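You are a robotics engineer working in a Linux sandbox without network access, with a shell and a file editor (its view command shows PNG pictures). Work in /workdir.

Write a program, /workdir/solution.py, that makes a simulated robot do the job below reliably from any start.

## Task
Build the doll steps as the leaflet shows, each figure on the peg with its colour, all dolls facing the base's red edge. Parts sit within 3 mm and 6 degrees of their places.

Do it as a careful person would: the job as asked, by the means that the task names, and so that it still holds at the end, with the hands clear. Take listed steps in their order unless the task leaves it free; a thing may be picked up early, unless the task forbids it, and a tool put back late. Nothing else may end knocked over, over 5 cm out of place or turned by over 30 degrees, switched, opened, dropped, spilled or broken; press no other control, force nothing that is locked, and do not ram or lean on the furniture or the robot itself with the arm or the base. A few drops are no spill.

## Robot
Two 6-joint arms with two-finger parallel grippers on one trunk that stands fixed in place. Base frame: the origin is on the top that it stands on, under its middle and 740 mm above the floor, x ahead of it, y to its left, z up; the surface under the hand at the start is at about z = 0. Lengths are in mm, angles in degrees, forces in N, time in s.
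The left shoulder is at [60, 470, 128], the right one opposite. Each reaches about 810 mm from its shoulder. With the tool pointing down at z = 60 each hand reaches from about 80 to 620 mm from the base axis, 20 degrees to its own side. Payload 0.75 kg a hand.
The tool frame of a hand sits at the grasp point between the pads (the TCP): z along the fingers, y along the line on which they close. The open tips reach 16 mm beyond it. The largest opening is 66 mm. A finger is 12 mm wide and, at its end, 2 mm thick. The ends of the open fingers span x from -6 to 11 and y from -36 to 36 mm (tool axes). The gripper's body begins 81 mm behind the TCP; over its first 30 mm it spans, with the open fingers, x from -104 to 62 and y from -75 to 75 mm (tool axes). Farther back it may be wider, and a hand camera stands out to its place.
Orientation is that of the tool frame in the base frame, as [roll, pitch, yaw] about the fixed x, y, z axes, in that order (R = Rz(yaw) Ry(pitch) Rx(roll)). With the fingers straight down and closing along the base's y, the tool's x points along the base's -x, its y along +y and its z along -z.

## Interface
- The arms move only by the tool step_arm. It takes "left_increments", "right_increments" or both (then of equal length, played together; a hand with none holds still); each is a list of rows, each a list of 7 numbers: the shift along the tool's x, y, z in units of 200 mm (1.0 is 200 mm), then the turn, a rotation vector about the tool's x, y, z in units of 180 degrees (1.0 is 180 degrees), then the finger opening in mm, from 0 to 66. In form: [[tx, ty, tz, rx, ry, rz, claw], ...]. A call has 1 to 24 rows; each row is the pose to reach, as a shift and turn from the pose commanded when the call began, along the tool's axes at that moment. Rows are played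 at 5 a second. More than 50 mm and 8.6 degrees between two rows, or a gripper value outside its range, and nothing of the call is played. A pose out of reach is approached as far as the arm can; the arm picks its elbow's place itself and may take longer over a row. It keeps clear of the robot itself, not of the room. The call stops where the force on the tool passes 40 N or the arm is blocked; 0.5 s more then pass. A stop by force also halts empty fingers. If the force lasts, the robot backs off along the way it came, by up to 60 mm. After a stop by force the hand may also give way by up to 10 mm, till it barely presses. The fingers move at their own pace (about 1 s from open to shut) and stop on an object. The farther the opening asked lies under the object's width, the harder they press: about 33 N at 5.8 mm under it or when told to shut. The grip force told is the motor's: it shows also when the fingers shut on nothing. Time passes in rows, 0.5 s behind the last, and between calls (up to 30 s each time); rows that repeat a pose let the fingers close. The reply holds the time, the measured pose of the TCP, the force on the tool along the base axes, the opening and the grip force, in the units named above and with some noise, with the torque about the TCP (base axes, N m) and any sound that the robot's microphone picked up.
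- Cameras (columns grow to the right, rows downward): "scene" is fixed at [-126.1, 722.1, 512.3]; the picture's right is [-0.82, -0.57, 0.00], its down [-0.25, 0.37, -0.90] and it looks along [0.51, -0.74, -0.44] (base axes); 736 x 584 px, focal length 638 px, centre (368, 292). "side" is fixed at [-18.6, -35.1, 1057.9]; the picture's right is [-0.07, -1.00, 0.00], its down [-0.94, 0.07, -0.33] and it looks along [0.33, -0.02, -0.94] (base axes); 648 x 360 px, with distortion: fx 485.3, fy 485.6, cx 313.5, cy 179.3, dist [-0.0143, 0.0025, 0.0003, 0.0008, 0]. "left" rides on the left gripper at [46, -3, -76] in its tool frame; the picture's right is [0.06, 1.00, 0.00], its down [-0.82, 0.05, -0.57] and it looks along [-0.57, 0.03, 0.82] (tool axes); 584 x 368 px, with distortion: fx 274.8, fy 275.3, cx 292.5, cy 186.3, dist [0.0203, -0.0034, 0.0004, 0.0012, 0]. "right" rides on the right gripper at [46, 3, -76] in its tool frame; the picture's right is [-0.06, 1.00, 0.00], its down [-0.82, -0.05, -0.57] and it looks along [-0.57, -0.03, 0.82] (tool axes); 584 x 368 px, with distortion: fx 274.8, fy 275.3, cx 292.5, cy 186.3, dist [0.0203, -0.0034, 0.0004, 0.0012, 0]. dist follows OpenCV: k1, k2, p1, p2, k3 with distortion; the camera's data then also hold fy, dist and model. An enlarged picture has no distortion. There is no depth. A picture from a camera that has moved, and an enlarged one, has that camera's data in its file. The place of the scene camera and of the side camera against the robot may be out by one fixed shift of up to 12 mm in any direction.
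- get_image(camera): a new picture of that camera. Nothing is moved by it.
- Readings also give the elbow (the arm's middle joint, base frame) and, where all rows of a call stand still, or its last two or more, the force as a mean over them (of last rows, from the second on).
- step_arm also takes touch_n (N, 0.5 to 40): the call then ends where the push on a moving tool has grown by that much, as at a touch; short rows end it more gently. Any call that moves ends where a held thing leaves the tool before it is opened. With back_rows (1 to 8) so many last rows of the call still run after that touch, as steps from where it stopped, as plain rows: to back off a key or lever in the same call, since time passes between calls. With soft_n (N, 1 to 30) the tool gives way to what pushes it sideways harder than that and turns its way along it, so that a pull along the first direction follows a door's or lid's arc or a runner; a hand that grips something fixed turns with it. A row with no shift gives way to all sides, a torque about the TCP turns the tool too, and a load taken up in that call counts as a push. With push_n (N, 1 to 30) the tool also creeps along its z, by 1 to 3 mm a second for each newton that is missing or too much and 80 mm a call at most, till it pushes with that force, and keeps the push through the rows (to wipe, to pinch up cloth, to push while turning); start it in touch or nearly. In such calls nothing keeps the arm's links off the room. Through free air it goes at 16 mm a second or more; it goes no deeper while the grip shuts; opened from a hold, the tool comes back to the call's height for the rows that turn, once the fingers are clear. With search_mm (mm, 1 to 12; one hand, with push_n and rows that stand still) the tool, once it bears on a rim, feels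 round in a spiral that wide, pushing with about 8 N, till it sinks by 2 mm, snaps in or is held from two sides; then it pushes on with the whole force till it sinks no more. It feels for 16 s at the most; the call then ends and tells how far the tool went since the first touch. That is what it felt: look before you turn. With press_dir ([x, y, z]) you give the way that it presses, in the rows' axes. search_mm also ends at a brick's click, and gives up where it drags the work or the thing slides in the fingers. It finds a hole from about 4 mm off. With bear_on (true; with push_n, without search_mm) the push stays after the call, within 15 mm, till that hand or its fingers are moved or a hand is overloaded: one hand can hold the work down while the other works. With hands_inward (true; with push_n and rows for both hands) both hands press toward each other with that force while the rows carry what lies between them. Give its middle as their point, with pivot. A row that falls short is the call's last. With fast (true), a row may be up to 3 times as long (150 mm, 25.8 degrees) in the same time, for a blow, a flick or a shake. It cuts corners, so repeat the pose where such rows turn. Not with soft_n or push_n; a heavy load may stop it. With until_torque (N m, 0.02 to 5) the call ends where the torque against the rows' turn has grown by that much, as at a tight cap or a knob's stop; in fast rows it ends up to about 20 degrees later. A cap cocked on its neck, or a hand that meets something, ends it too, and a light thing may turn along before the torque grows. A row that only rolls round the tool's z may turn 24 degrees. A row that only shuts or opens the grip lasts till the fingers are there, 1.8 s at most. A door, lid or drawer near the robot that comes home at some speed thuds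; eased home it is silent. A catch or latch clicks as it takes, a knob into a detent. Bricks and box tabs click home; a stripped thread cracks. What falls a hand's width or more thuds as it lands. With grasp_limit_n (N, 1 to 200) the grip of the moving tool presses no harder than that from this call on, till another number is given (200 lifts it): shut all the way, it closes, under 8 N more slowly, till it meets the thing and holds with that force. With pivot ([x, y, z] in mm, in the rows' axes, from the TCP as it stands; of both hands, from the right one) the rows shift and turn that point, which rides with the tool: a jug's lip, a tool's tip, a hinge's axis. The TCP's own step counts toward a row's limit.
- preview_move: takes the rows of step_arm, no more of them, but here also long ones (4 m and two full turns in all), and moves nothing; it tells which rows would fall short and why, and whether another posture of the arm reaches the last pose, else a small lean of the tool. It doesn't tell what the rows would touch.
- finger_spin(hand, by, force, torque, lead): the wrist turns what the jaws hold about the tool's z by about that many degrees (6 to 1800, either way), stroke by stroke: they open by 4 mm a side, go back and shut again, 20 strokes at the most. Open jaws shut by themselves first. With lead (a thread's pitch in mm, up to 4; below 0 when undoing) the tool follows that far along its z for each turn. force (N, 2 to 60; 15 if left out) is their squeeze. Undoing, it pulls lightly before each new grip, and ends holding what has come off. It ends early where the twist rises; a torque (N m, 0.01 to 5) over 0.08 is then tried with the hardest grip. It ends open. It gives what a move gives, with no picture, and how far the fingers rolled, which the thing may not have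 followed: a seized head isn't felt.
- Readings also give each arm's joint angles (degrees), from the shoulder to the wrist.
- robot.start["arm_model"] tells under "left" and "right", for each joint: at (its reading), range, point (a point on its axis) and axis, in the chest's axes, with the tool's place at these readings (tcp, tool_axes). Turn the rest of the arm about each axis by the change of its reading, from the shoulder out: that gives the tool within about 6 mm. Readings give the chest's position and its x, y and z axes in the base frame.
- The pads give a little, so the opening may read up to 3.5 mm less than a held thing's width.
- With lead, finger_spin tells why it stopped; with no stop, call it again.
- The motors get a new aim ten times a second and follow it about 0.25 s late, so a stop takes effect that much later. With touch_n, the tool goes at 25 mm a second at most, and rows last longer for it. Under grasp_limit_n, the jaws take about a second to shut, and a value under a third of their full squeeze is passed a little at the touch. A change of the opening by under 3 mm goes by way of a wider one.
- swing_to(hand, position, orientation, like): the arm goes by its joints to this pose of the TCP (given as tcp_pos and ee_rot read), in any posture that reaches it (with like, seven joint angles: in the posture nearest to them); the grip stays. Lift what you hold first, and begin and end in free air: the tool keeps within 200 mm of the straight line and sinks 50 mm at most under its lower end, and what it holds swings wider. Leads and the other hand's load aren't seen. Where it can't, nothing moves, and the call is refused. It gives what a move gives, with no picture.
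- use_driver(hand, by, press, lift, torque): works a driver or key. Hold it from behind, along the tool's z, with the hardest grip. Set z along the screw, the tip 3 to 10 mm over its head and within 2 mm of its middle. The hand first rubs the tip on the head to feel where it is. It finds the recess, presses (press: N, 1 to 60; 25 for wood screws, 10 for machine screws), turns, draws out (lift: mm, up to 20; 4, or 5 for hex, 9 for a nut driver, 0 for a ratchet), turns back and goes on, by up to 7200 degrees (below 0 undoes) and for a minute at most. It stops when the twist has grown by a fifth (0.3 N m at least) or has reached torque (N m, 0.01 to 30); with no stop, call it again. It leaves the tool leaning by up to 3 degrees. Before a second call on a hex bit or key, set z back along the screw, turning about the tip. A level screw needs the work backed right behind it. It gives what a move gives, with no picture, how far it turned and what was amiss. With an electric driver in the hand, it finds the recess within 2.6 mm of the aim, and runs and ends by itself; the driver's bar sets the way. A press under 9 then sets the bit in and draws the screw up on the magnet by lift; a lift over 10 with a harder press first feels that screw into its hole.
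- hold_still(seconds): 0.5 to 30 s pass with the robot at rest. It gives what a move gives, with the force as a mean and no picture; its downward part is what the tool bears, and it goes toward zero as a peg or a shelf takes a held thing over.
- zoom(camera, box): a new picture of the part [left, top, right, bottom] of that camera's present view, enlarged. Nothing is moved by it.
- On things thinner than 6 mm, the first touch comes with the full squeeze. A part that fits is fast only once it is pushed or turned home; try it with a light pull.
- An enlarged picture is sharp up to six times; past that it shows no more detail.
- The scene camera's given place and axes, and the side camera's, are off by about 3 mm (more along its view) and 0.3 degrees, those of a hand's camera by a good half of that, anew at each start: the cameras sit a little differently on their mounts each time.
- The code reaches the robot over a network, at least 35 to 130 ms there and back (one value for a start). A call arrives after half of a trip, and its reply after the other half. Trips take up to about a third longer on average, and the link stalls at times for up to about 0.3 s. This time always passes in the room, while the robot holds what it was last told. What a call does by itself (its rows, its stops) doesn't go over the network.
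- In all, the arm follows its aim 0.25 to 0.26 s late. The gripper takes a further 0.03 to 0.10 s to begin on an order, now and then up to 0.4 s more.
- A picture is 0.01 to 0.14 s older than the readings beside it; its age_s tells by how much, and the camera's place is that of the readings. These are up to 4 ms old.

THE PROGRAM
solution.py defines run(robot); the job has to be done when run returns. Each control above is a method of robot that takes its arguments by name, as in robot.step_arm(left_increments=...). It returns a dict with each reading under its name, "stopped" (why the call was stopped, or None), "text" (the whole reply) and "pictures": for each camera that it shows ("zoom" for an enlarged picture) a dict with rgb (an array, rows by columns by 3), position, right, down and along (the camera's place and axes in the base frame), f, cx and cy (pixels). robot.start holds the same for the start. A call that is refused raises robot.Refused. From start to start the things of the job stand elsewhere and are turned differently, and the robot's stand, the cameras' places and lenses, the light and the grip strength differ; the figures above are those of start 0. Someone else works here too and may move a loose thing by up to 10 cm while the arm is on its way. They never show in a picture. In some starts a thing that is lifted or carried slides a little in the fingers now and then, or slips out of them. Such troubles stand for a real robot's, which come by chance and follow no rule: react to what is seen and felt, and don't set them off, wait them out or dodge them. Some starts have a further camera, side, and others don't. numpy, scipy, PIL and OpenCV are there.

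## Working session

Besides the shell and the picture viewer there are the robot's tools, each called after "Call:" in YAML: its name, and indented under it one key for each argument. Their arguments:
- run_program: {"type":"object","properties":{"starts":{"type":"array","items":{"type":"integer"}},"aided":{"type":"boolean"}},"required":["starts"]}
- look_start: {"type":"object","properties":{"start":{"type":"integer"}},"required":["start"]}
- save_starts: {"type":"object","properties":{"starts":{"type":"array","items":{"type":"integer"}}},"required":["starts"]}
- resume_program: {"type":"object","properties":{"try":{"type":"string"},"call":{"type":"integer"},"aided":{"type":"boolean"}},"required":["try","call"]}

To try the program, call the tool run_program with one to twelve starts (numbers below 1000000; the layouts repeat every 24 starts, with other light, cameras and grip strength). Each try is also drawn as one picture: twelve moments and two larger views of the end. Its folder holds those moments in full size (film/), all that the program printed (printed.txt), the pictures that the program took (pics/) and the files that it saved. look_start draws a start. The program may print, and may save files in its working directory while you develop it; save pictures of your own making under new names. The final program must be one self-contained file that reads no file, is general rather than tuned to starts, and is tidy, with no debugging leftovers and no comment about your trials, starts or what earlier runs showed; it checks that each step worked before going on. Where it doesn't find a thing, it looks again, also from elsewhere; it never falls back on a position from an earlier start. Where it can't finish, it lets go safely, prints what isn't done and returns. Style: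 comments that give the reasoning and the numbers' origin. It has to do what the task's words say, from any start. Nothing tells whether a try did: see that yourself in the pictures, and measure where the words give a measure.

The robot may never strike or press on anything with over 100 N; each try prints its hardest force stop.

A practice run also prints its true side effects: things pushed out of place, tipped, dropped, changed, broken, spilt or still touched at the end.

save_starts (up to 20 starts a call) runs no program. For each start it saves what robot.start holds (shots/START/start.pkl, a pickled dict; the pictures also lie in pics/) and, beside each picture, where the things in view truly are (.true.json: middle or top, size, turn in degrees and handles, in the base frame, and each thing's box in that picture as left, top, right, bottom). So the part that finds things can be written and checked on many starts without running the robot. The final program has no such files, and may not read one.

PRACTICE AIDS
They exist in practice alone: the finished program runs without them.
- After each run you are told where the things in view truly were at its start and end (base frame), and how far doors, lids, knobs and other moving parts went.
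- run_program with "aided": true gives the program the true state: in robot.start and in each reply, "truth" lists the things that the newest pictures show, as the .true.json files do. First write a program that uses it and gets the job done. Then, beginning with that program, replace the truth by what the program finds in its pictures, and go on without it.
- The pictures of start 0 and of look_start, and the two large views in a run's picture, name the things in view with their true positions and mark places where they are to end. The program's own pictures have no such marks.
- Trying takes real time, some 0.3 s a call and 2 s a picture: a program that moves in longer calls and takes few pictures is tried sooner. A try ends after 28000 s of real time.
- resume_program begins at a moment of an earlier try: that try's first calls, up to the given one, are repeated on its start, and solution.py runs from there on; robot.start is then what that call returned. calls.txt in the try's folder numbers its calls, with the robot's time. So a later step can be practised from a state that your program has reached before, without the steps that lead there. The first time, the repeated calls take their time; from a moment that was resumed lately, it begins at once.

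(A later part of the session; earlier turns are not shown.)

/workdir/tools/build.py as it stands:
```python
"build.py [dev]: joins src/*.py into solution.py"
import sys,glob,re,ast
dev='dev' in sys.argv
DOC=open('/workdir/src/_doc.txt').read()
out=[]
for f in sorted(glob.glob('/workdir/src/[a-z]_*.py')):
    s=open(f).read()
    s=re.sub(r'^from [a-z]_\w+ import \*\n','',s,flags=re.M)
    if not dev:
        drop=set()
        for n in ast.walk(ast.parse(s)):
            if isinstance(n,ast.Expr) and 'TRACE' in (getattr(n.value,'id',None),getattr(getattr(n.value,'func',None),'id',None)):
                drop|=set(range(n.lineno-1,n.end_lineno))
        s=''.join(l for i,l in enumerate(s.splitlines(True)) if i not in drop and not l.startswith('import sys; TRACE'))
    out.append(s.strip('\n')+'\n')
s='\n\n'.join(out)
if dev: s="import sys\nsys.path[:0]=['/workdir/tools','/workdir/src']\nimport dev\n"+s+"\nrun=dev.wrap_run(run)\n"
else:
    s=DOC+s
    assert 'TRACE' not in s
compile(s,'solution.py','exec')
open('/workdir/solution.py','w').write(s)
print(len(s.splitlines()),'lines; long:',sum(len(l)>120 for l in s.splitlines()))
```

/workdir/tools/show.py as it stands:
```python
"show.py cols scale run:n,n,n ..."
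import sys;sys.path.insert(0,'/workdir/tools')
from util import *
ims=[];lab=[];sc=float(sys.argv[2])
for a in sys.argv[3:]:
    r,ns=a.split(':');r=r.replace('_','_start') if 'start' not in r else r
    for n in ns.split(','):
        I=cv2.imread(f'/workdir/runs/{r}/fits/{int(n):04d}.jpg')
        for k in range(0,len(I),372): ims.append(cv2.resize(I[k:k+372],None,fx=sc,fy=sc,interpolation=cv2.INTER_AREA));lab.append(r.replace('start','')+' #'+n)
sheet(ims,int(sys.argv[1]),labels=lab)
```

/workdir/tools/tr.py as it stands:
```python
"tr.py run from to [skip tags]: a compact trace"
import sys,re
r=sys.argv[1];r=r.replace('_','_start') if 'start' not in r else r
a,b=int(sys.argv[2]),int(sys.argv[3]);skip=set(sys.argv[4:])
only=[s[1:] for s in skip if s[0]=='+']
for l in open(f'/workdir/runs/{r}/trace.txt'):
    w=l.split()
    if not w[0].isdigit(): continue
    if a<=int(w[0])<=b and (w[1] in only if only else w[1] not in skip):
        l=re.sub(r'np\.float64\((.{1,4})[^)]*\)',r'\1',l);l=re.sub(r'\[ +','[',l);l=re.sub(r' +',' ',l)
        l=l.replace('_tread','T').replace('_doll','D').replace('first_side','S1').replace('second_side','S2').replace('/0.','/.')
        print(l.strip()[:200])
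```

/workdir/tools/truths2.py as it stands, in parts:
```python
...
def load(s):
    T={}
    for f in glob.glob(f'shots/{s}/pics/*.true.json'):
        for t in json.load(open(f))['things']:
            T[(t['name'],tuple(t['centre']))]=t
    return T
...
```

Call:
run_program:
  starts: [144,145,146,147,148,149,150,151,152,153,154,155]

```text
start 144: the program ran to its end; ended at 1363 s after 1353 calls; force stops 0; side effects: none; picture: runs/035_start144/film.png
truly, at the start (base frame, mm): grooved base middle [342.0, 3.0, 28.0], turned -91.0 degrees; stepped side middle [433.0, -183.0, 78.0], turned -91.0 degrees; stepped side middle [432.0, -238.0, 78.0], turned -91.0 degrees; green tread middle [411.0, 298.0, 35.0], turned -91.0 degrees; yellow doll middle [185.0, 59.0, 30.0], turned 30.0 degrees; blue doll middle [248.0, -283.0, 48.0], turned -171.0 degrees; pink doll middle [464.0, -418.0, 48.0], turned -118.0 degrees; white doll middle [148.0, -77.0, 30.0], turned 142.0 degrees; yellow tread middle [243.0, 299.0, 35.0], turned -91.0 degrees; purple doll middle [318.0, -422.0, 48.0], turned -26.0 degrees; green doll middle [157.0, -197.0, 12.0], turned 64.0 degrees; orange doll middle [509.0, 26.0, 48.0], turned -141.0 degrees; red tread middle [327.0, 298.0, 35.0], turned -91.0 degrees; red doll middle [187.0, -462.0, 35.0], turned -176.0 degrees; toy water pot middle [124.0, -231.0, 13.0], turned -96.0 degrees; black doll middle [130.0, -149.0, 35.0], turned 120.0 degrees
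truly, at the end (base frame, mm): grooved base middle [331.0, 1.0, 28.0], turned -33.0 degrees; stepped side middle [237.0, 62.0, 89.0], turned -33.0 degrees; stepped side middle [425.0, -60.0, 89.0], turned -33.0 degrees; green tread middle [302.0, -44.0, 73.0], turned -33.0 degrees; yellow doll middle [228.0, -3.0, 103.0], turned -35.0 degrees; blue doll middle [275.0, -33.0, 103.0], turned -34.0 degrees; pink doll middle [322.0, -63.0, 103.0], turned -33.0 degrees; white doll middle [369.0, -94.0, 103.0], turned -32.0 degrees; yellow tread middle [331.0, 2.0, 109.0], turned -33.0 degrees; purple doll middle [273.0, 33.0, 139.0], turned -34.0 degrees; green doll middle [328.0, -3.0, 139.0], turned -33.0 degrees; orange doll middle [383.0, -39.0, 139.0], turned -34.0 degrees; red tread middle [361.0, 47.0, 145.0], turned -33.0 degrees; red doll middle [302.0, 77.0, 179.0], turned -33.0 degrees; toy water pot middle [357.0, 42.0, 175.0], turned -94.0 degrees; black doll middle [413.0, 5.0, 180.0], turned -33.0 degrees
Trying again, as the base is not where it was.
The doll steps are built.
cpu 317 s, real 2760 s

start 145: the program ran to its end; ended at 1222 s after 1273 calls; force stops 0; side effects: none; picture: runs/035_start145/film.png
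truly, at the start (base frame, mm): grooved base middle [335.0, -14.0, 28.0], turned -88.0 degrees; stepped side middle [432.0, -196.0, 78.0], turned -88.0 degrees; stepped side middle [433.0, -251.0, 78.0], turned -88.0 degrees; green tread middle [392.0, 283.0, 35.0], turned -88.0 degrees; yellow doll middle [458.0, 79.0, 48.0], turned -3.0 degrees; blue doll middle [339.0, -310.0, 48.0], turned 48.0 degrees; pink doll middle [344.0, -383.0, 48.0], turned -107.0 degrees; white doll middle [210.0, -72.0, 48.0], turned -55.0 degrees; yellow tread middle [224.0, 278.0, 35.0], turned -88.0 degrees; purple doll middle [147.0, -289.0, 30.0], turned -14.0 degrees; green doll middle [251.0, -526.0, 30.0], turned -126.0 degrees; orange doll middle [146.0, -168.0, 12.0], turned 97.0 degrees; red tread middle [308.0, 280.0, 35.0], turned -88.0 degrees; red doll middle [486.0, -133.0, 53.0], turned 145.0 degrees; toy water pot middle [214.0, -467.0, 30.0], turned 15.0 degrees; black doll middle [305.0, -212.0, 53.0], turned -144.0 degrees
truly, at the end (base frame, mm): grooved base middle [323.0, -2.0, 28.0], turned -30.0 degrees; stepped side middle [226.0, 55.0, 89.0], turned -30.0 degrees; stepped side middle [420.0, -58.0, 89.0], turned -30.0 degrees; green tread middle [296.0, -48.0, 73.0], turned -30.0 degrees; yellow doll middle [220.0, -11.0, 103.0], turned -30.0 degrees; blue doll middle [269.0, -39.0, 103.0], turned -30.0 degrees; pink doll middle [317.0, -67.0, 103.0], turned -32.0 degrees; white doll middle [366.0, -95.0, 103.0], turned -31.0 degrees; yellow tread middle [323.0, -1.0, 109.0], turned -30.0 degrees; purple doll middle [263.0, 28.0, 139.0], turned -31.0 degrees; green doll middle [320.0, -6.0, 139.0], turned -31.0 degrees; orange doll middle [376.0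, -40.0, 139.0], turned -30.0 degrees; red tread middle [350.0, 45.0, 145.0], turned -30.0 degrees; red doll middle [289.0, 73.0, 179.0], turned -31.0 degrees; toy water pot middle [347.0, 40.0, 175.0], turned 22.0 degrees; black doll middle [404.0, 7.0, 180.0], turned -31.0 degrees
Trying again, as the first side is not where it was.
The doll steps are built.
cpu 324 s, real 2662 s

start 146: the program ran to its end; ended at 1205 s after 1361 calls; force stops 0; side effects: none; picture: runs/035_start146/film.png
truly, at the start (base frame, mm): grooved base middle [342.0, 65.0, 28.0], turned -91.0 degrees; stepped side middle [431.0, -122.0, 78.0], turned -91.0 degrees; stepped side middle [430.0, -177.0, 78.0], turned -91.0 degrees; green tread middle [413.0, 359.0, 35.0], turned -91.0 degrees; yellow doll middle [204.0, 62.0, 48.0], turned -64.0 degrees; blue doll middle [503.0, 34.0, 48.0], turned 147.0 degrees; pink doll middle [146.0, -49.0, 12.0], turned 75.0 degrees; white doll middle [467.0, -54.0, 48.0], turned 138.0 degrees; yellow tread middle [245.0, 361.0, 35.0], turned -91.0 degrees; purple doll middle [269.0, -132.0, 48.0], turned 72.0 degrees; green doll middle [402.0, -310.0, 48.0], turned -141.0 degrees; orange doll middle [206.0, -244.0, 48.0], turned -7.0 degrees; red tread middle [329.0, 360.0, 35.0], turned -91.0 degrees; red doll middle [162.0, -140.0, 35.0], turned 98.0 degrees; toy water pot middle [152.0, -283.0, 30.0], turned -89.0 degrees; black doll middle [508.0, -229.0, 53.0], turned 158.0 degrees
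truly, at the end (base frame, mm): grooved base middle [330.0, 57.0, 28.0], turned -31.0 degrees; stepped side middle [235.0, 116.0, 89.0], turned -31.0 degrees; stepped side middle [426.0, -2.0, 89.0], turned -31.0 degrees; green tread middle [302.0, 11.0, 73.0], turned -32.0 degrees; yellow doll middle [227.0, 50.0, 103.0], turned -32.0 degrees; blue doll middle [275.0, 21.0, 103.0], turned -32.0 degrees; pink doll middle [322.0, -9.0, 103.0], turned -32.0 degrees; white doll middle [370.0, -38.0, 103.0], turned -32.0 degrees; yellow tread middle [330.0, 57.0, 109.0], turned -32.0 degrees; purple doll middle [271.0, 87.0, 139.0], turned -32.0 degrees; green doll middle [327.0, 53.0, 139.0], turned -31.0 degrees; orange doll middle [383.0, 17.0, 139.0], turned -31.0 degrees; red tread middle [359.0, 102.0, 145.0], turned -31.0 degrees; red doll middle [299.0, 131.0, 180.0], turned -30.0 degrees; toy water pot middle [355.0, 97.0, 175.0], turned 20.0 degrees; black doll middle [412.0, 63.0, 180.0], turned -31.0 degrees
Trying again, as the white doll is not where it was.
The doll steps are built.
cpu 295 s, real 2600 s

start 147: the program ran to its end; ended at 1108 s after 1119 calls; force stops 0; side effects: none; picture: runs/035_start147/film.png
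truly, at the start (base frame, mm): grooved base middle [335.0, 8.0, 28.0], turned -90.0 degrees; stepped side middle [428.0, -177.0, 78.0], turned -90.0 degrees; stepped side middle [428.0, -232.0, 78.0], turned -90.0 degrees; green tread middle [400.0, 303.0, 35.0], turned -90.0 degrees; yellow doll middle [231.0, -236.0, 48.0], turned -177.0 degrees; blue doll middle [431.0, -487.0, 12.0], turned 175.0 degrees; pink doll middle [299.0, -246.0, 48.0], turned 9.0 degrees; white doll middle [433.0, -374.0, 48.0], turned 53.0 degrees; yellow tread middle [232.0, 303.0, 35.0], turned -90.0 degrees; purple doll middle [206.0, -49.0, 48.0], turned 8.0 degrees; green doll middle [154.0, -136.0, 30.0], turned -54.0 degrees; orange doll middle [474.0, -28.0, 48.0], turned 52.0 degrees; red tread middle [316.0, 303.0, 35.0], turned -90.0 degrees; red doll middle [494.0, -321.0, 53.0], turned 147.0 degrees; toy water pot middle [161.0, -254.0, 30.0], turned -39.0 degrees; black doll middle [553.0, -95.0, 35.0], turned 154.0 degrees
truly, at the end (base frame, mm): grooved base middle [326.0, 0.0, 28.0], turned -33.0 degrees; stepped side middle [232.0, 62.0, 89.0], turned -33.0 degrees; stepped side middle [420.0, -60.0, 89.0], turned -33.0 degrees; green tread middle [296.0, -44.0, 73.0], turned -33.0 degrees; yellow doll middle [223.0, -3.0, 103.0], turned -33.0 degrees; blue doll middle [270.0, -33.0, 103.0], turned -34.0 degrees; pink doll middle [317.0, -64.0, 103.0], turned -33.0 degrees; white doll middle [363.0, -94.0, 103.0], turned -33.0 degrees; yellow tread middle [326.0, 1.0, 109.0], turned -33.0 degrees; purple doll middle [268.0, 33.0, 139.0], turned -34.0 degrees; green doll middle [323.0, -4.0, 139.0], turned -34.0 degrees; orange doll middle [378.0, -40.0,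 139.0], turned -33.0 degrees; red tread middle [355.0, 46.0, 145.0], turned -33.0 degrees; red doll middle [297.0, 76.0, 179.0], turned -32.0 degrees; toy water pot middle [352.0, 41.0, 175.0], turned 69.0 degrees; black doll middle [408.0, 5.0, 180.0], turned -33.0 degrees
Trying again, as the orange doll is not where it was.
The doll steps are built.
cpu 279 s, real 2436 s

start 148: the program ran to its end; ended at 1307 s after 1372 calls; force stops 0; side effects: none; picture: runs/035_start148/film.png
truly, at the start (base frame, mm): grooved base middle [329.0, 48.0, 28.0], turned -90.0 degrees; stepped side middle [421.0, -137.0, 78.0], turned -90.0 degrees; stepped side middle [421.0, -192.0, 78.0], turned -90.0 degrees; green tread middle [395.0, 343.0, 35.0], turned -90.0 degrees; yellow doll middle [147.0, -8.0, 30.0], turned -164.0 degrees; blue doll middle [492.0, -94.0, 48.0], turned 75.0 degrees; pink doll middle [539.0, -253.0, 30.0], turned 34.0 degrees; white doll middle [133.0, 35.0, 12.0], turned -107.0 degrees; yellow tread middle [227.0, 343.0, 35.0], turned -90.0 degrees; purple doll middle [169.0, -99.0, 30.0], turned -85.0 degrees; green doll middle [382.0, -323.0, 48.0], turned 145.0 degrees; orange doll middle [127.0, 111.0, 12.0], turned -89.0 degrees; red tread middle [311.0, 343.0, 35.0], turned -90.0 degrees; red doll middle [477.0, 32.0, 53.0], turned -104.0 degrees; toy water pot middle [145.0, -257.0, 30.0], turned -15.0 degrees; black doll middle [210.0, -411.0, 35.0], turned -12.0 degrees
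truly, at the end (base frame, mm): grooved base middle [316.0, 38.0, 28.0], turned -31.0 degrees; stepped side middle [221.0, 97.0, 89.0], turned -31.0 degrees; stepped side middle [412.0, -20.0, 89.0], turned -31.0 degrees; green tread middle [289.0, -7.0, 73.0], turned -31.0 degrees; yellow doll middle [214.0, 32.0, 103.0], turned -32.0 degrees; blue doll middle [262.0, 3.0, 103.0], turned -32.0 degrees; pink doll middle [310.0, -26.0, 103.0], turned -32.0 degrees; white doll middle [358.0, -56.0, 103.0], turned -32.0 degrees; yellow tread middle [317.0, 39.0, 109.0], turned -31.0 degrees; purple doll middle [257.0, 69.0, 139.0], turned -32.0 degrees; green doll middle [313.0, 35.0, 139.0], turned -31.0 degrees; orange doll middle [370.0, 0.0, 139.0], turned -32.0 degrees; red tread middle [345.0, 85.0, 145.0], turned -31.0 degrees; red doll middle [286.0, 114.0, 180.0], turned -31.0 degrees; toy water pot middle [342.0, 79.0, 175.0], turned -21.0 degrees; black doll middle [399.0, 46.0, 180.0], turned -32.0 degrees
The doll steps are built.
cpu 305 s, real 2662 s

start 149: the program ran to its end; ended at 1043 s after 1101 calls; force stops 0; side effects: none; picture: runs/035_start149/film.png
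truly, at the start (base frame, mm): grooved base middle [205.0, -23.0, 28.0], turned 175.0 degrees; stepped side middle [421.0, -187.0, 78.0], turned -90.0 degrees; stepped side middle [421.0, -242.0, 78.0], turned -90.0 degrees; green tread middle [395.0, 293.0, 35.0], turned -90.0 degrees; yellow doll middle [139.0, -359.0, 30.0], turned 106.0 degrees; blue doll middle [227.0, -471.0, 30.0], turned -23.0 degrees; pink doll middle [324.0, -474.0, 30.0], turned 125.0 degrees; white doll middle [507.0, -292.0, 48.0], turned -63.0 degrees; yellow tread middle [227.0, 293.0, 35.0], turned -90.0 degrees; purple doll middle [538.0, -90.0, 30.0], turned 92.0 degrees; green doll middle [156.0, -178.0, 30.0], turned -171.0 degrees; orange doll middle [129.0, -291.0, 30.0], turned 96.0 degrees; red tread middle [311.0, 293.0, 35.0], turned -90.0 degrees; red doll middle [493.0, -346.0, 53.0], turned 126.0 degrees; toy water pot middle [423.0, -305.0, 48.0], turned -90.0 degrees; black doll middle [403.0, -417.0, 53.0], turned -83.0 degrees
truly, at the end (base frame, mm): grooved base middle [317.0, 6.0, 28.0], turned -31.0 degrees; stepped side middle [221.0, 64.0, 89.0], turned -31.0 degrees; stepped side middle [413.0, -52.0, 89.0], turned -31.0 degrees; green tread middle [290.0, -40.0, 73.0], turned -31.0 degrees; yellow doll middle [215.0, -1.0, 103.0], turned -32.0 degrees; blue doll middle [263.0, -30.0, 103.0], turned -33.0 degrees; pink doll middle [311.0, -59.0, 103.0], turned -31.0 degrees; white doll middle [359.0, -88.0, 103.0], turned -32.0 degrees; yellow tread middle [317.0, 7.0, 109.0], turned -31.0 degrees; purple doll middle [258.0, 36.0, 139.0], turned -32.0 degrees; green doll middle [314.0, 2.0, 139.0], turned -31.0 degrees; orange doll middle [371.0,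 -33.0, 139.0], turned -31.0 degrees; red tread middle [345.0, 52.0, 145.0], turned -31.0 degrees; red doll middle [285.0, 81.0, 179.0], turned -31.0 degrees; toy water pot middle [342.0, 47.0, 175.0], turned -41.0 degrees; black doll middle [398.0, 13.0, 180.0], turned -32.0 degrees
The doll steps are built.
cpu 248 s, real 2356 s

start 150: the program ran to its end; ended at 1126 s after 1258 calls; force stops 0; side effects: none; picture: runs/035_start150/film.png
truly, at the start (base frame, mm): grooved base middle [280.0, -5.0, 28.0], turned 88.0 degrees; stepped side middle [421.0, -187.0, 78.0], turned -90.0 degrees; stepped side middle [421.0, -242.0, 78.0], turned -90.0 degrees; green tread middle [395.0, 293.0, 35.0], turned -90.0 degrees; yellow doll middle [130.0, 2.0, 30.0], turned 180.0 degrees; blue doll middle [425.0, -354.0, 48.0], turned 75.0 degrees; pink doll middle [246.0, -257.0, 48.0], turned -146.0 degrees; white doll middle [268.0, -448.0, 30.0], turned 151.0 degrees; yellow tread middle [227.0, 293.0, 35.0], turned -90.0 degrees; purple doll middle [131.0, -99.0, 30.0], turned 17.0 degrees; green doll middle [219.0, -333.0, 48.0], turned 93.0 degrees; orange doll middle [265.0, -385.0, 48.0], turned -171.0 degrees; red tread middle [311.0, 293.0, 35.0], turned -90.0 degrees; red doll middle [544.0, -117.0, 35.0], turned -123.0 degrees; toy water pot middle [158.0, -219.0, 30.0], turned -172.0 degrees; black doll middle [547.0, -172.0, 35.0], turned 159.0 degrees
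truly, at the end (base frame, mm): grooved base middle [315.0, -3.0, 28.0], turned -29.0 degrees; stepped side middle [218.0, 51.0, 89.0], turned -29.0 degrees; stepped side middle [414.0, -57.0, 89.0], turned -29.0 degrees; green tread middle [290.0, -50.0, 73.0], turned -29.0 degrees; yellow doll middle [214.0, -14.0, 103.0], turned -29.0 degrees; blue doll middle [263.0, -41.0, 103.0], turned -29.0 degrees; pink doll middle [312.0, -68.0, 103.0], turned -29.0 degrees; white doll middle [361.0, -95.0, 103.0], turned -30.0 degrees; yellow tread middle [316.0, -3.0, 109.0], turned -29.0 degrees; purple doll middle [256.0, 24.0, 139.0], turned -29.0 degrees; green doll middle [313.0, -9.0, 139.0], turned -29.0 degrees; orange doll middle [371.0, -40.0, 139.0], turned -30.0 degrees; red tread middle [343.0, 45.0, 145.0], turned -29.0 degrees; red doll middle [282.0, 72.0, 180.0], turned -29.0 degrees; toy water pot middle [340.0, 39.0, 175.0], turned 60.0 degrees; black doll middle [397.0, 8.0, 180.0], turned -30.0 degrees
Trying again, as no hand reaches the black doll.
The doll steps are built.
cpu 266 s, real 2439 s

start 151: the program ran to its end; ended at 1430 s after 1537 calls; force stops 0; side effects: none; picture: runs/035_start151/film.png
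truly, at the start (base frame, mm): grooved base middle [329.0, -2.0, 28.0], turned -90.0 degrees; stepped side middle [421.0, -187.0, 78.0], turned -90.0 degrees; stepped side middle [421.0, -242.0, 78.0], turned -90.0 degrees; green tread middle [395.0, 293.0, 35.0], turned -90.0 degrees; yellow doll middle [389.0, -382.0, 48.0], turned 134.0 degrees; blue doll middle [356.0, -459.0, 30.0], turned 40.0 degrees; pink doll middle [131.0, -316.0, 30.0], turned -32.0 degrees; white doll middle [203.0, 68.0, 48.0], turned -68.0 degrees; yellow tread middle [227.0, 293.0, 35.0], turned -90.0 degrees; purple doll middle [467.0, -57.0, 48.0], turned -171.0 degrees; green doll middle [127.0, -139.0, 30.0], turned 171.0 degrees; orange doll middle [160.0, -198.0, 30.0], turned -44.0 degrees; red tread middle [311.0, 293.0, 35.0], turned -90.0 degrees; red doll middle [263.0, -504.0, 11.0], turned 153.0 degrees; toy water pot middle [203.0, -451.0, 30.0], turned -125.0 degrees; black doll middle [533.0, -290.0, 35.0], turned -161.0 degrees
truly, at the end (base frame, mm): grooved base middle [314.0, -1.0, 28.0], turned -33.0 degrees; stepped side middle [220.0, 60.0, 89.0], turned -33.0 degrees; stepped side middle [408.0, -62.0, 89.0], turned -33.0 degrees; green tread middle [285.0, -46.0, 73.0], turned -33.0 degrees; yellow doll middle [211.0, -6.0, 103.0], turned -33.0 degrees; blue doll middle [258.0, -36.0, 103.0], turned -33.0 degrees; pink doll middle [305.0, -66.0, 103.0], turned -32.0 degrees; white doll middle [352.0, -96.0, 103.0], turned -33.0 degrees; yellow tread middle [314.0, 0.0, 109.0], turned -33.0 degrees; purple doll middle [255.0, 31.0, 139.0], turned -33.0 degrees; green doll middle [311.0, -5.0, 139.0], turned -33.0 degrees; orange doll middle [366.0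, -41.0, 139.0], turned -33.0 degrees; red tread middle [343.0, 44.0, 145.0], turned -33.0 degrees; red doll middle [284.0, 75.0, 180.0], turned -33.0 degrees; toy water pot middle [340.0, 39.0, 175.0], turned 92.0 degrees; black doll middle [395.0, 4.0, 180.0], turned -33.0 degrees
Trying again, as no hand reaches the pot.
Trying again, as no hand reaches the pot.
Trying again, as no hand reaches the pot.
Trying again, as no hand reaches the pot.
The doll steps are built.
cpu 300 s, real 2776 s

start 152: the program ran to its end; ended at 1372 s after 1355 calls; force stops 0; side effects: none; picture: runs/035_start152/film.png
truly, at the start (base frame, mm): grooved base middle [330.0, 27.0, 28.0], turned -90.0 degrees; stepped side middle [423.0, -158.0, 78.0], turned -90.0 degrees; stepped side middle [423.0, -213.0, 78.0], turned -90.0 degrees; green tread middle [395.0, 322.0, 35.0], turned -90.0 degrees; yellow doll middle [533.0, -88.0, 30.0], turned 70.0 degrees; blue doll middle [280.0, -460.0, 12.0], turned -162.0 degrees; pink doll middle [343.0, -323.0, 48.0], turned 124.0 degrees; white doll middle [159.0, -211.0, 30.0], turned 5.0 degrees; yellow tread middle [227.0, 321.0, 35.0], turned -90.0 degrees; purple doll middle [569.0, -11.0, 12.0], turned 78.0 degrees; green doll middle [140.0, -26.0, 12.0], turned -68.0 degrees; orange doll middle [204.0, 73.0, 48.0], turned -83.0 degrees; red tread middle [311.0, 322.0, 35.0], turned -90.0 degrees; red doll middle [199.0, -340.0, 53.0], turned -173.0 degrees; toy water pot middle [426.0, -313.0, 48.0], turned -79.0 degrees; black doll middle [150.0, -150.0, 35.0], turned 64.0 degrees
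truly, at the end (base frame, mm): grooved base middle [317.0, 17.0, 28.0], turned -31.0 degrees; stepped side middle [222.0, 76.0, 89.0], turned -31.0 degrees; stepped side middle [413.0, -40.0, 89.0], turned -31.0 degrees; green tread middle [290.0, -29.0, 73.0], turned -31.0 degrees; yellow doll middle [215.0, 10.0, 103.0], turned -31.0 degrees; blue doll middle [263.0, -19.0, 103.0], turned -31.0 degrees; pink doll middle [311.0, -49.0, 103.0], turned -31.0 degrees; white doll middle [359.0, -78.0, 103.0], turned -32.0 degrees; yellow tread middle [318.0, 18.0, 109.0], turned -31.0 degrees; purple doll middle [258.0, 47.0, 139.0], turned -32.0 degrees; green doll middle [315.0, 13.0, 139.0], turned -32.0 degrees; orange doll middle [371.0, -21.0, 139.0], turned -32.0 degrees; red tread middle [346.0, 63.0, 145.0], turned -31.0 degrees; red doll middle [286.0, 92.0, 180.0], turned -31.0 degrees; toy water pot middle [342.0, 58.0, 175.0], turned -50.0 degrees; black doll middle [399.0, 23.0, 180.0], turned -31.0 degrees
Trying again, as the right arm fell short of its aim.
The doll steps are built.
cpu 321 s, real 2796 s

start 153: the program ran to its end; ended at 1226 s after 1278 calls; force stops 0; side effects: none; picture: runs/035_start153/film.png
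truly, at the start (base frame, mm): grooved base middle [415.0, -1.0, 28.0], turned -103.0 degrees; stepped side middle [421.0, -187.0, 78.0], turned -90.0 degrees; stepped side middle [421.0, -242.0, 78.0], turned -90.0 degrees; green tread middle [395.0, 293.0, 35.0], turned -90.0 degrees; yellow doll middle [142.0, -125.0, 12.0], turned 129.0 degrees; blue doll middle [338.0, -412.0, 48.0], turned -117.0 degrees; pink doll middle [198.0, -476.0, 30.0], turned 36.0 degrees; white doll middle [259.0, -479.0, 30.0], turned -133.0 degrees; yellow tread middle [227.0, 293.0, 35.0], turned -90.0 degrees; purple doll middle [153.0, -305.0, 30.0], turned -14.0 degrees; green doll middle [244.0, -415.0, 48.0], turned -78.0 degrees; orange doll middle [237.0, 114.0, 48.0], turned -155.0 degrees; red tread middle [311.0, 293.0, 35.0], turned -90.0 degrees; red doll middle [468.0, -341.0, 53.0], turned -178.0 degrees; toy water pot middle [202.0, -243.0, 48.0], turned 52.0 degrees; black doll middle [218.0, 43.0, 53.0], turned 76.0 degrees
truly, at the end (base frame, mm): grooved base middle [318.0, 1.0, 28.0], turned -32.0 degrees; stepped side middle [223.0, 61.0, 89.0], turned -32.0 degrees; stepped side middle [413.0, -59.0, 89.0], turned -32.0 degrees; green tread middle [290.0, -45.0, 73.0], turned -32.0 degrees; yellow doll middle [215.0, -5.0, 103.0], turned -33.0 degrees; pink doll middle [310.0, -65.0, 103.0], turned -31.0 degrees; white doll middle [358.0, -94.0, 103.0], turned -32.0 degrees; yellow tread middle [319.0, 1.0, 109.0], turned -32.0 degrees; purple doll middle [260.0, 32.0, 139.0], turned -33.0 degrees; green doll middle [316.0, -3.0, 139.0], turned -33.0 degrees; orange doll middle [371.0, -39.0, 139.0], turned -33.0 degrees; red tread middle [347.0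, 46.0, 145.0], turned -32.0 degrees; red doll middle [288.0, 76.0, 179.0], turned -32.0 degrees; toy water pot middle [344.0, 41.0, 175.0], turned 174.0 degrees; black doll middle [399.0, 6.0, 180.0], turned -32.0 degrees; orange arch middle [356.0, 60.0, 192.0], turned -32.0 degrees
Trying again, as the pink doll is not where it was.
The doll steps are built.
cpu 300 s, real 2615 s

start 154: the program ran to its end; ended at 1275 s after 1350 calls; force stops 0; side effects: none; picture: runs/035_start154/film.png
truly, at the start (base frame, mm): grooved base middle [341.0, 49.0, 28.0], turned 6.0 degrees; stepped side middle [419.0, -145.0, 78.0], turned -89.0 degrees; stepped side middle [420.0, -200.0, 78.0], turned -89.0 degrees; green tread middle [385.0, 335.0, 35.0], turned -89.0 degrees; yellow doll middle [439.0, -322.0, 48.0], turned -140.0 degrees; blue doll middle [279.0, -89.0, 48.0], turned -76.0 degrees; pink doll middle [236.0, -462.0, 30.0], turned -159.0 degrees; white doll middle [140.0, 49.0, 30.0], turned -105.0 degrees; yellow tread middle [217.0, 332.0, 35.0], turned -89.0 degrees; purple doll middle [342.0, -106.0, 48.0], turned 149.0 degrees; green doll middle [405.0, -89.0, 48.0], turned -96.0 degrees; orange doll middle [562.0, -31.0, 12.0], turned -107.0 degrees; red tread middle [301.0, 333.0, 35.0], turned -89.0 degrees; red doll middle [551.0, -260.0, 35.0], turned -75.0 degrees; toy water pot middle [380.0, -387.0, 48.0], turned -117.0 degrees; black doll middle [334.0, -287.0, 53.0], turned -74.0 degrees
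truly, at the end (base frame, mm): grooved base middle [311.0, 19.0, 28.0], turned -31.0 degrees; stepped side middle [215.0, 77.0, 89.0], turned -31.0 degrees; stepped side middle [407.0, -38.0, 89.0], turned -31.0 degrees; green tread middle [283.0, -26.0, 73.0], turned -31.0 degrees; yellow doll middle [208.0, 12.0, 103.0], turned -31.0 degrees; blue doll middle [256.0, -17.0, 103.0], turned -31.0 degrees; pink doll middle [305.0, -45.0, 103.0], turned -31.0 degrees; white doll middle [353.0, -74.0, 103.0], turned -31.0 degrees; yellow tread middle [311.0, 20.0, 109.0], turned -31.0 degrees; purple doll middle [251.0, 49.0, 139.0], turned -31.0 degrees; green doll middle [308.0, 15.0, 139.0], turned -31.0 degrees; orange doll middle [364.0, -19.0, 139.0], turned -31.0 degrees; red tread middle [338.0, 66.0, 145.0], turned -31.0 degrees; red doll middle [279.0, 94.0, 179.0], turned -31.0 degrees; toy water pot middle [335.0, 60.0, 175.0], turned -146.0 degrees; black doll middle [392.0, 27.0, 180.0], turned -31.0 degrees
Trying again, as the base is not where it was.
Trying again, as the first side is not where it was.
The doll steps are built.
cpu 298 s, real 2695 s

start 155: the program ran to its end; ended at 1086 s after 1213 calls; force stops 0; side effects: none; picture: runs/035_start155/film.png
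truly, at the start (base frame, mm): grooved base middle [329.0, 48.0, 28.0], turned -90.0 degrees; stepped side middle [421.0, -137.0, 78.0], turned -90.0 degrees; stepped side middle [421.0, -192.0, 78.0], turned -90.0 degrees; green tread middle [395.0, 343.0, 35.0], turned -90.0 degrees; yellow doll middle [551.0, -81.0, 30.0], turned 125.0 degrees; blue doll middle [430.0, -346.0, 48.0], turned -67.0 degrees; pink doll middle [295.0, -276.0, 48.0], turned 133.0 degrees; white doll middle [171.0, -206.0, 30.0], turned -95.0 degrees; yellow tread middle [227.0, 343.0, 35.0], turned -90.0 degrees; purple doll middle [147.0, 29.0, 30.0], turned 78.0 degrees; green doll middle [489.0, -256.0, 48.0], turned 24.0 degrees; orange doll middle [207.0, 32.0, 48.0], turned -2.0 degrees; red tread middle [311.0, 343.0, 35.0], turned -90.0 degrees; red doll middle [241.0, -149.0, 53.0], turned 118.0 degrees; toy water pot middle [308.0, -414.0, 30.0], turned -60.0 degrees; black doll middle [154.0, -281.0, 35.0], turned -30.0 degrees
truly, at the end (base frame, mm): grooved base middle [312.0, 41.0, 28.0], turned -30.0 degrees; stepped side middle [215.0, 98.0, 89.0], turned -30.0 degrees; stepped side middle [409.0, -14.0, 89.0], turned -30.0 degrees; green tread middle [285.0, -5.0, 73.0], turned -30.0 degrees; yellow doll middle [209.0, 32.0, 103.0], turned -31.0 degrees; blue doll middle [258.0, 4.0, 103.0], turned -31.0 degrees; pink doll middle [307.0, -24.0, 103.0], turned -30.0 degrees; white doll middle [355.0, -52.0, 103.0], turned -29.0 degrees; yellow tread middle [312.0, 42.0, 109.0], turned -30.0 degrees; purple doll middle [251.0, 70.0, 139.0], turned -31.0 degrees; green doll middle [309.0, 37.0, 139.0], turned -30.0 degrees; orange doll middle [365.0, 4.0, 139.0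], turned -30.0 degrees; red tread middle [339.0, 88.0, 145.0], turned -30.0 degrees; red doll middle [278.0, 116.0, 180.0], turned -32.0 degrees; toy water pot middle [335.0, 83.0, 175.0], turned -95.0 degrees; black doll middle [392.0, 50.0, 180.0], turned -30.0 degrees
The doll steps are built.
cpu 259 s, real 2411 s
```

```bash
cd /workdir/tools; python3 tr.py 035_153 0 5000 +check | grep blue; ls ../runs/035_start153/film | tail -3; for s in 144 145 152 154; do echo == $s; python3 tr.py 035_$s 0 5000 +TROUBLE | cut -c1-120; done; t=$(python3 tr.py 035_152 0 5000 +TROUBLE | head -1 | cut -d' ' -f1); python3 tr.py 035_152 $((t-45)) $((t+40)) settle | cut -c1-190; python3 tr.py 035_153 0 5000 +fit | tail -3 | cut -c1-80
```

```text
2136 check blue doll [264.46 -279.33 -55.95 0.13 0.18 -84.78] 1.50
2242 check blue doll [0.02 -0.12 0.6 -0. 0. -0.34] 1.50
2526 check blue doll [0.03 -0.2 0.6 0. 0. -0.08] 1.50
09_939s.png
10_1100s.png
11_1226s.png
== 144
670 TROUBLE base the base is not where it was
== 145
860 TROUBLE first side the first side is not where it was
== 152
815 TROUBLE base the right arm fell short of its aim
== 154
874 TROUBLE base the base is not where it was
967 TROUBLE first side the first side is not where it was
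770 fit #55 r 0.86 tray:63/.98 purpleD:81/.88
772 line right [-0.26 1.09 -0.72] [0.19 0.26 -0.31 -0.45 0.13 0.42] [-7.4 -7. -0.5]
774 line right [-0.7 -0.84 -0.29] [-0. -0.27 0.54 -0.04 -0.15 0.1 ] [-7.1 -7.8 0.5]
777 fit #56 r 0.83 tray:43/1.00 purpleD:110/.85
778 at grasp [0.01 -0.18 -0.05 -0.11 0.12 -0.11]
780 width 24.30
784 line right [-0.69 0.44 -2.36] [0.02 0.02 0.36 0.13 -0.34 0.03] [0.4 0.4 -3.6]
785 fit #57 r 0.77 purpleD:71/.87
787 fit #58 r 0.83 purpleD:122/.90
787 facing purple doll -171.77 66.73 0.00
789 aside purple doll [515.79 -460.51 17.02] 119.19 -0.15
802 fit #59 r 0.84 tray:54/.93 purpleD:74/.89
804 line right [0.17 0.22 -0.96] [0.09 0.09 0.04 -0.13 -0.15 0.03] [2.3 -0.2 1.8]
806 line right [0.44 0.2 0.73] [0.08 0.08 -0.26 -0.15 0.25 0.02] [2.7 0. 6.6]
808 line right [-1.42 -0.42 0.32] [-0.07 -0.5 0.83 0.12 -0.43 0.21] [-8.1 -0.9 -0.2]
809 fit #60 r 0.78 tray:71/.76 purpleD:85/.89
810 face right -15 [30, 260]
814 SHORT right [0.33 -1.63 4.5 0.7 -1.32 1.05] [80.43 46.07 26.59 -29.34 107.03 85.34] time: 268.3 | left_tcp_pos: [267.5, 431.0, 269.8] | left_ee_rot: [-179.9, -0.1, 180.0] | left_contact_
815 TROUBLE base the right arm fell short of its aim
818 face right -15 [30, 260]
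820 SHORT right [-0.08 2.53 -0.54 -0.02 0.51 -0.28] [81.57 44.39 35.94 -28.74 100.35 88.24] time: 273.8 | left_tcp_pos: [267.5, 431.0, 269.8] | left_ee_rot: [-179.9, -0.1, 180.0] | left_cont
823 fit #61 r 0.37 tray:75/.55 S1:40/.47 S2:12/1.00 greenT:106/.97 redT:18/1.00 base:261/.00
824 fit #62 r 0.37 tray:75/.55 S1:40/.47 S2:12/1.00 greenT:106/.97 redT:17/1.00 base:261/.00
825 fit #63 r 0.37 tray:75/.56 S1:40/.47 S2:12/1.00 greenT:106/.97 redT:17/1.00 base:260/.00
826 face right -15 [30, 230]
830 fit #64 r 0.70 tray:80/.55 S1:40/.53 S2:10/1.00 greenT:75/1.00
831 face right 90 [15, 230]
836 fit #65 r 0.88 tray:124/.87 greenT:76/.89 yellowT:57/.88 redT:69/.91 arch:79/.95
840 found base [368.28 -13.54 28. ] 1.88 0.85 [369.97 -7.34 28. ] 0.00
840 face right 60 [30, 260]
845 fit #66 r 0.82 tray:181/.67 S1:11/.82 greenT:57/.89 arch:71/.89 base:188/.95
845 face right 60 [30, 260]
848 fit #67 r 0.82 tray:175/.66 S1:7/.86 greenT:66/.86 arch:71/.90 base:189/.96
848 base [369.05 -6.92 18. ] -88.41
848 stroke right 20 20 [122.5 -30. 29. -122.05 122.05 10.68]
854 fit #68 r 0.86 tray:40/.55 S1:56/.93 S2:48/1.00 base:122/.94
2600 fit #266 r 0.90 tray:62/.73 redT:237/.98 arch:153/.88 blackD:58/.93
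2602 fit #267 r 0.82 tray:114/.77 S2:12/.67 redT:427/.98 arch:176/.59 blackD:145
2607 fit #268 r 0.84 tray:122/.73 S1:18/.72 S2:16/.81 greenT:9/.89 yellowT:214/.
```

```bash
cd /workdir/runs/035_start152 && grep -E '^ ?8(14|20) SHORT' trace.txt | cut -c1-140; python3 - <<'E'
import pickle,numpy as np
np.set_printoptions(precision=1,suppress=True,linewidth=200)
f=open('plays.pkl','rb');L=[]
try:
    while 1: L.append(pickle.load(f))
except EOFError: pass
k=[i for i,p in enumerate(L) if abs(np.degrees(p[2][2])-26.59)<.02][0]
for p in L[k-2:k+3]: print(p[0],len(p[1]),'aim',np.degrees(p[1][-1]),'q',np.degrees(p[2]),'F',p[3])
print(np.degrees(L[k][1])[-8:])
E
cd /workdir/tools; python3 tr.py 035_152 0 830 +fit | grep -o '^[0-9]* fit #[0-9]*\|base:[0-9]*/[.0-9]*' | tr '\n' ' ' | sed 's/ \([0-9]* fit\)/\n\1/g' | grep base | tail -12; python3 show.py 2 1 035_152:61,65 035_153:268
```

```text
 814 SHORT right [ 0.33 -1.63  4.5   0.7  -1.32  1.05] [ 80.43  46.07  26.59 -29.34 107.03  85.34] time: 268.3 | left_tcp_pos: [267.5, 431.0
 820 SHORT right [-0.08  2.53 -0.54 -0.02  0.51 -0.28] [ 81.57  44.39  35.94 -28.74 100.35  88.24] time: 273.8 | left_tcp_pos: [267.5, 431.0
right 1 aim [  4.5  43.2  68.5 -10.   94.6 154.7] q [  4.7  43.6  68.4 -10.   94.7 154.8] F [1.6 0.3 1.9]
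right 7 aim [  6.1  46.1  52.9 -10.2 106.8 153.2] q [  5.8  45.9  54.6  -9.9 106.2 153.6] F [-8.1 -0.9 -0.2]
right 24 aim [ 80.1  47.7  22.1 -30.  108.3  84.3] q [ 80.4  46.1  26.6 -29.3 107.   85.3] F [-2.3 -7.5 -3.3]
left 1 aim [-10.3 -27.7 107.9  -0.2  99.2 -10.3] q [-10.5 -27.3 108.2  -0.1  99.2 -10.6] F [ 0.  -0.2 -0.4]
right 1 aim [ 80.5  44.9  26.1 -29.6 107.   85.4] q [ 80.4  46.3  26.1 -29.3 107.3  85.2] F [1.  5.2 3.3]
[[ 53.1  41.2  36.8 -22.9 110.1 109.2]
 [ 56.9  42.1  34.7 -23.9 109.9 105.7]
 [ 60.8  43.1  32.6 -24.9 109.6 102.2]
 [ 64.6  44.   30.5 -25.9 109.4  98.6]
 [ 68.4  44.9  28.4 -26.9 109.1  95.1]
 [ 72.3  45.8  26.3 -28.  108.9  91.5]
 [ 76.2  46.8  24.2 -29.  108.6  87.9]
 [ 80.1  47.7  22.1 -30.  108.3  84.3]]
618 fit #36 base:293/1.00
627 fit #37 base:286/.91
634 fit #38 base:210/.00
648 fit #39 base:182/.00
652 fit #40 base:194/.00
662 fit #41 base:56/.16
676 fit #42 base:112/.04
683 fit #43 base:70/.01
744 fit #51 base:41/.00
823 fit #61 base:261/.00
824 fit #62 base:261/.00
825 fit #63 base:260/.00
```

View /workdir/view/a.png

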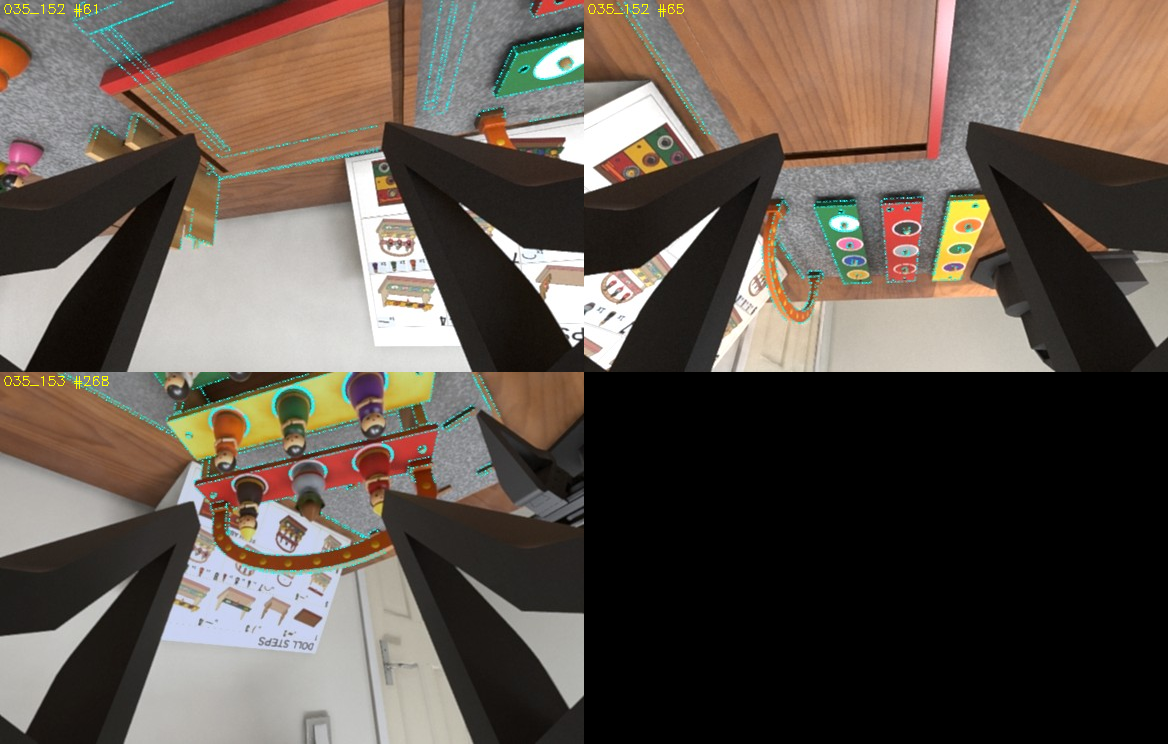

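```bash
cd /workdir; ls; ls src tools; wc -l solution.py; ls runs 2>/dev/null | tail
```

```text
pics
runs
shots
solution.py
src
src_old
start0
tools
view
src:
__pycache__
_doc.txt
a_math.py
b_shape.py
c_arm.py
d_sight.py
e_parts.py
f_eyes.py
f_find.py
g_bench.py
i_hands.py
j_search.py
k_plan.py
l_job.py

tools:
__pycache__
am.py
am2.py
am3.py
am4.py
am5.py
am6.py
ba.py
bp.py
build.py
cal.py
cal2.py
cf.py
clean_033.py
col2.py
col3.py
colours.py
cover.py
d1.py
d2.py
dev.py
dry.py
dry2.py
dry3.py
dry4.py
e1.py
e2.py
e3.py
e4.py
ex.py
ex1.py
ex2.py
exp_drop.py
exp_drop2.py
fa0.py
fa1.py
fa2.py
fa3.py
fakerobot.py
fb.py
fb0.py
fb1.py
fb2.py
fb3.py
fb4.py
fb5.py
feas.py
ff.py
ff2.py
fq.py
fq2.py
fs.py
g1.py
g2.py
g3.py
g4.py
g5.py
g6.py
g7.py
hm.py
ins.py
kin.py
lag.py
lag2.py
lag3.py
lag4.py
lb0.py
lb1.py
lb2.py
leaf.py
leaf2.py
lf1.py
lf2.py
lie.py
lp.py
ly1.py
ly2.py
ly3.py
ly4.py
mont.py
mt0.py
mt1.py
ortho.py
p2.sh
p24.sh
pa.py
pg1.py
pg2.py
pg3.py
pmodel.py
replay.py
rk1.py
rk2.py
rk3.py
rt.py
show.py
sm.py
sub.py
sv.py
sv2.py
sv3.py
t1.py
t2.py
t3.py
t4.py
tf.py
tr.py
truths.py
truths2.py
ts.py
ts2.py
ts3.py
ts4.py
ts5.py
ts6.py
ts7.py
util.py
wb1.py
wb2.py
wb3.py
wr1.py
xp.py
2602 solution.py
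035_start146
035_start147
035_start148
035_start149
035_start150
035_start151
035_start152
035_start153
035_start154
035_start155
```

```bash
cd /workdir; python3 tools/build.py; wc -l solution.py; python3 -c "import ast;ast.parse(open('solution.py').read());print('ok')"; grep -n -i -E "trace|open\(|pickle|truth|start [0-9]|trial|run 0|debug" solution.py | head -20; cp solution.py tools/clean_036.py; sed -n 1,80p solution.py
```

```text
2576 lines; long: 0
2576 solution.py
ok
1177:        trial = x + steps * rng.normal(size=(min(400 // len(x), 30), len(x), 7))
1178:        trial[0] = x
1179:        score = judge(trial.reshape(-1, 7))[0].reshape(-1, len(x))
1180:        x = trial[score.argmax(0), np.arange(len(x))][np.argsort(-score.max(0))]
1538:    def retrace(self, views, part):
1558:                self.retrace(views, part)
1850:            traced = [(score, *self.trace(part, T, views)) for T, score in guesses]
1852:            merit, support, T = max((((score + 0.2) * support ** 3, support, T) for score, support, T in traced),
1862:    def trace(self, part, T, views):
"""Builds the doll steps with two soft arms and their hand cameras.

The order is the leaflet's: the base, the two sides, the green, yellow and red treads, the arch, and then the
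figures from the top step down, each on the peg of its colour and with its face toward the base's red edge.

The joints read several degrees off, and the parts fit to half a millimetre. So the program keeps a model of
the kit and the room, fits that model's edges to each picture, and learns the arms' errors from the same fits.
A part is looked at before it is gripped, after it is lifted, from both hands while it goes into its joint, and
once more when it has been let go. Whatever is not where it should be is sought anew, and the step is repeated.

Sizes come from enlarged pictures of the kit, the hand and the room, and from robot.start["arm_model"].
Clearances and tolerances follow from the parts' play and from what a fit resolves, about 0.3 mm.
"""
from collections import namedtuple
from contextlib import suppress
from copy import copy
from functools import cache, cached_property, partial
from itertools import product

import cv2
import numpy as np
from scipy.linalg import block_diag
from scipy.ndimage import (distance_transform_edt, gaussian_filter, gaussian_filter1d, map_coordinates,
                           minimum_filter)
from scipy.optimize import least_squares
from scipy.spatial.distance import cdist
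from scipy.spatial.transform import Rotation

cv2.setNumThreads(1)

# --------------------------------------------------------------------------------------
# Poses: 4 x 4 matrices, lengths in mm, angles in radians (DEG converts).
# --------------------------------------------------------------------------------------
DEG = np.pi / 180


def rot_x(a):
    c, s = np.cos(a), np.sin(a)
    return np.array([[1.0, 0, 0], [0, c, -s], [0, s, c]])


def rot_y(a):
    c, s = np.cos(a), np.sin(a)
    return np.array([[c, 0, s], [0, 1.0, 0], [-s, 0, c]])


def rot_z(a):
    c, s = np.cos(a), np.sin(a)
    return np.array([[c, -s, 0], [s, c, 0], [0, 0, 1.0]])


def pose(R=None, p=(0, 0, 0)):
    T = np.eye(4)
    if R is not None:
        T[:3, :3] = R
    T[:3, 3] = p
    return T


def shift(x=0.0, y=0.0, z=0.0):
    return pose(None, (x, y, z))


def flat(x, y, z, yaw):
    """The pose of something that stands level."""
    return pose(rot_z(yaw), (x, y, z))


def inv(T):
    return pose(T[:3, :3].T, -T[:3, :3].T @ T[:3, 3])


def apply(T, points):
    return np.asarray(points, float) @ T[:3, :3].T + T[:3, 3]


def small(x):
    """Six numbers (shift, rotation vector) as a pose."""
    return pose(cv2.Rodrigues(np.array(x[3:6], float))[0], x[:3])
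```

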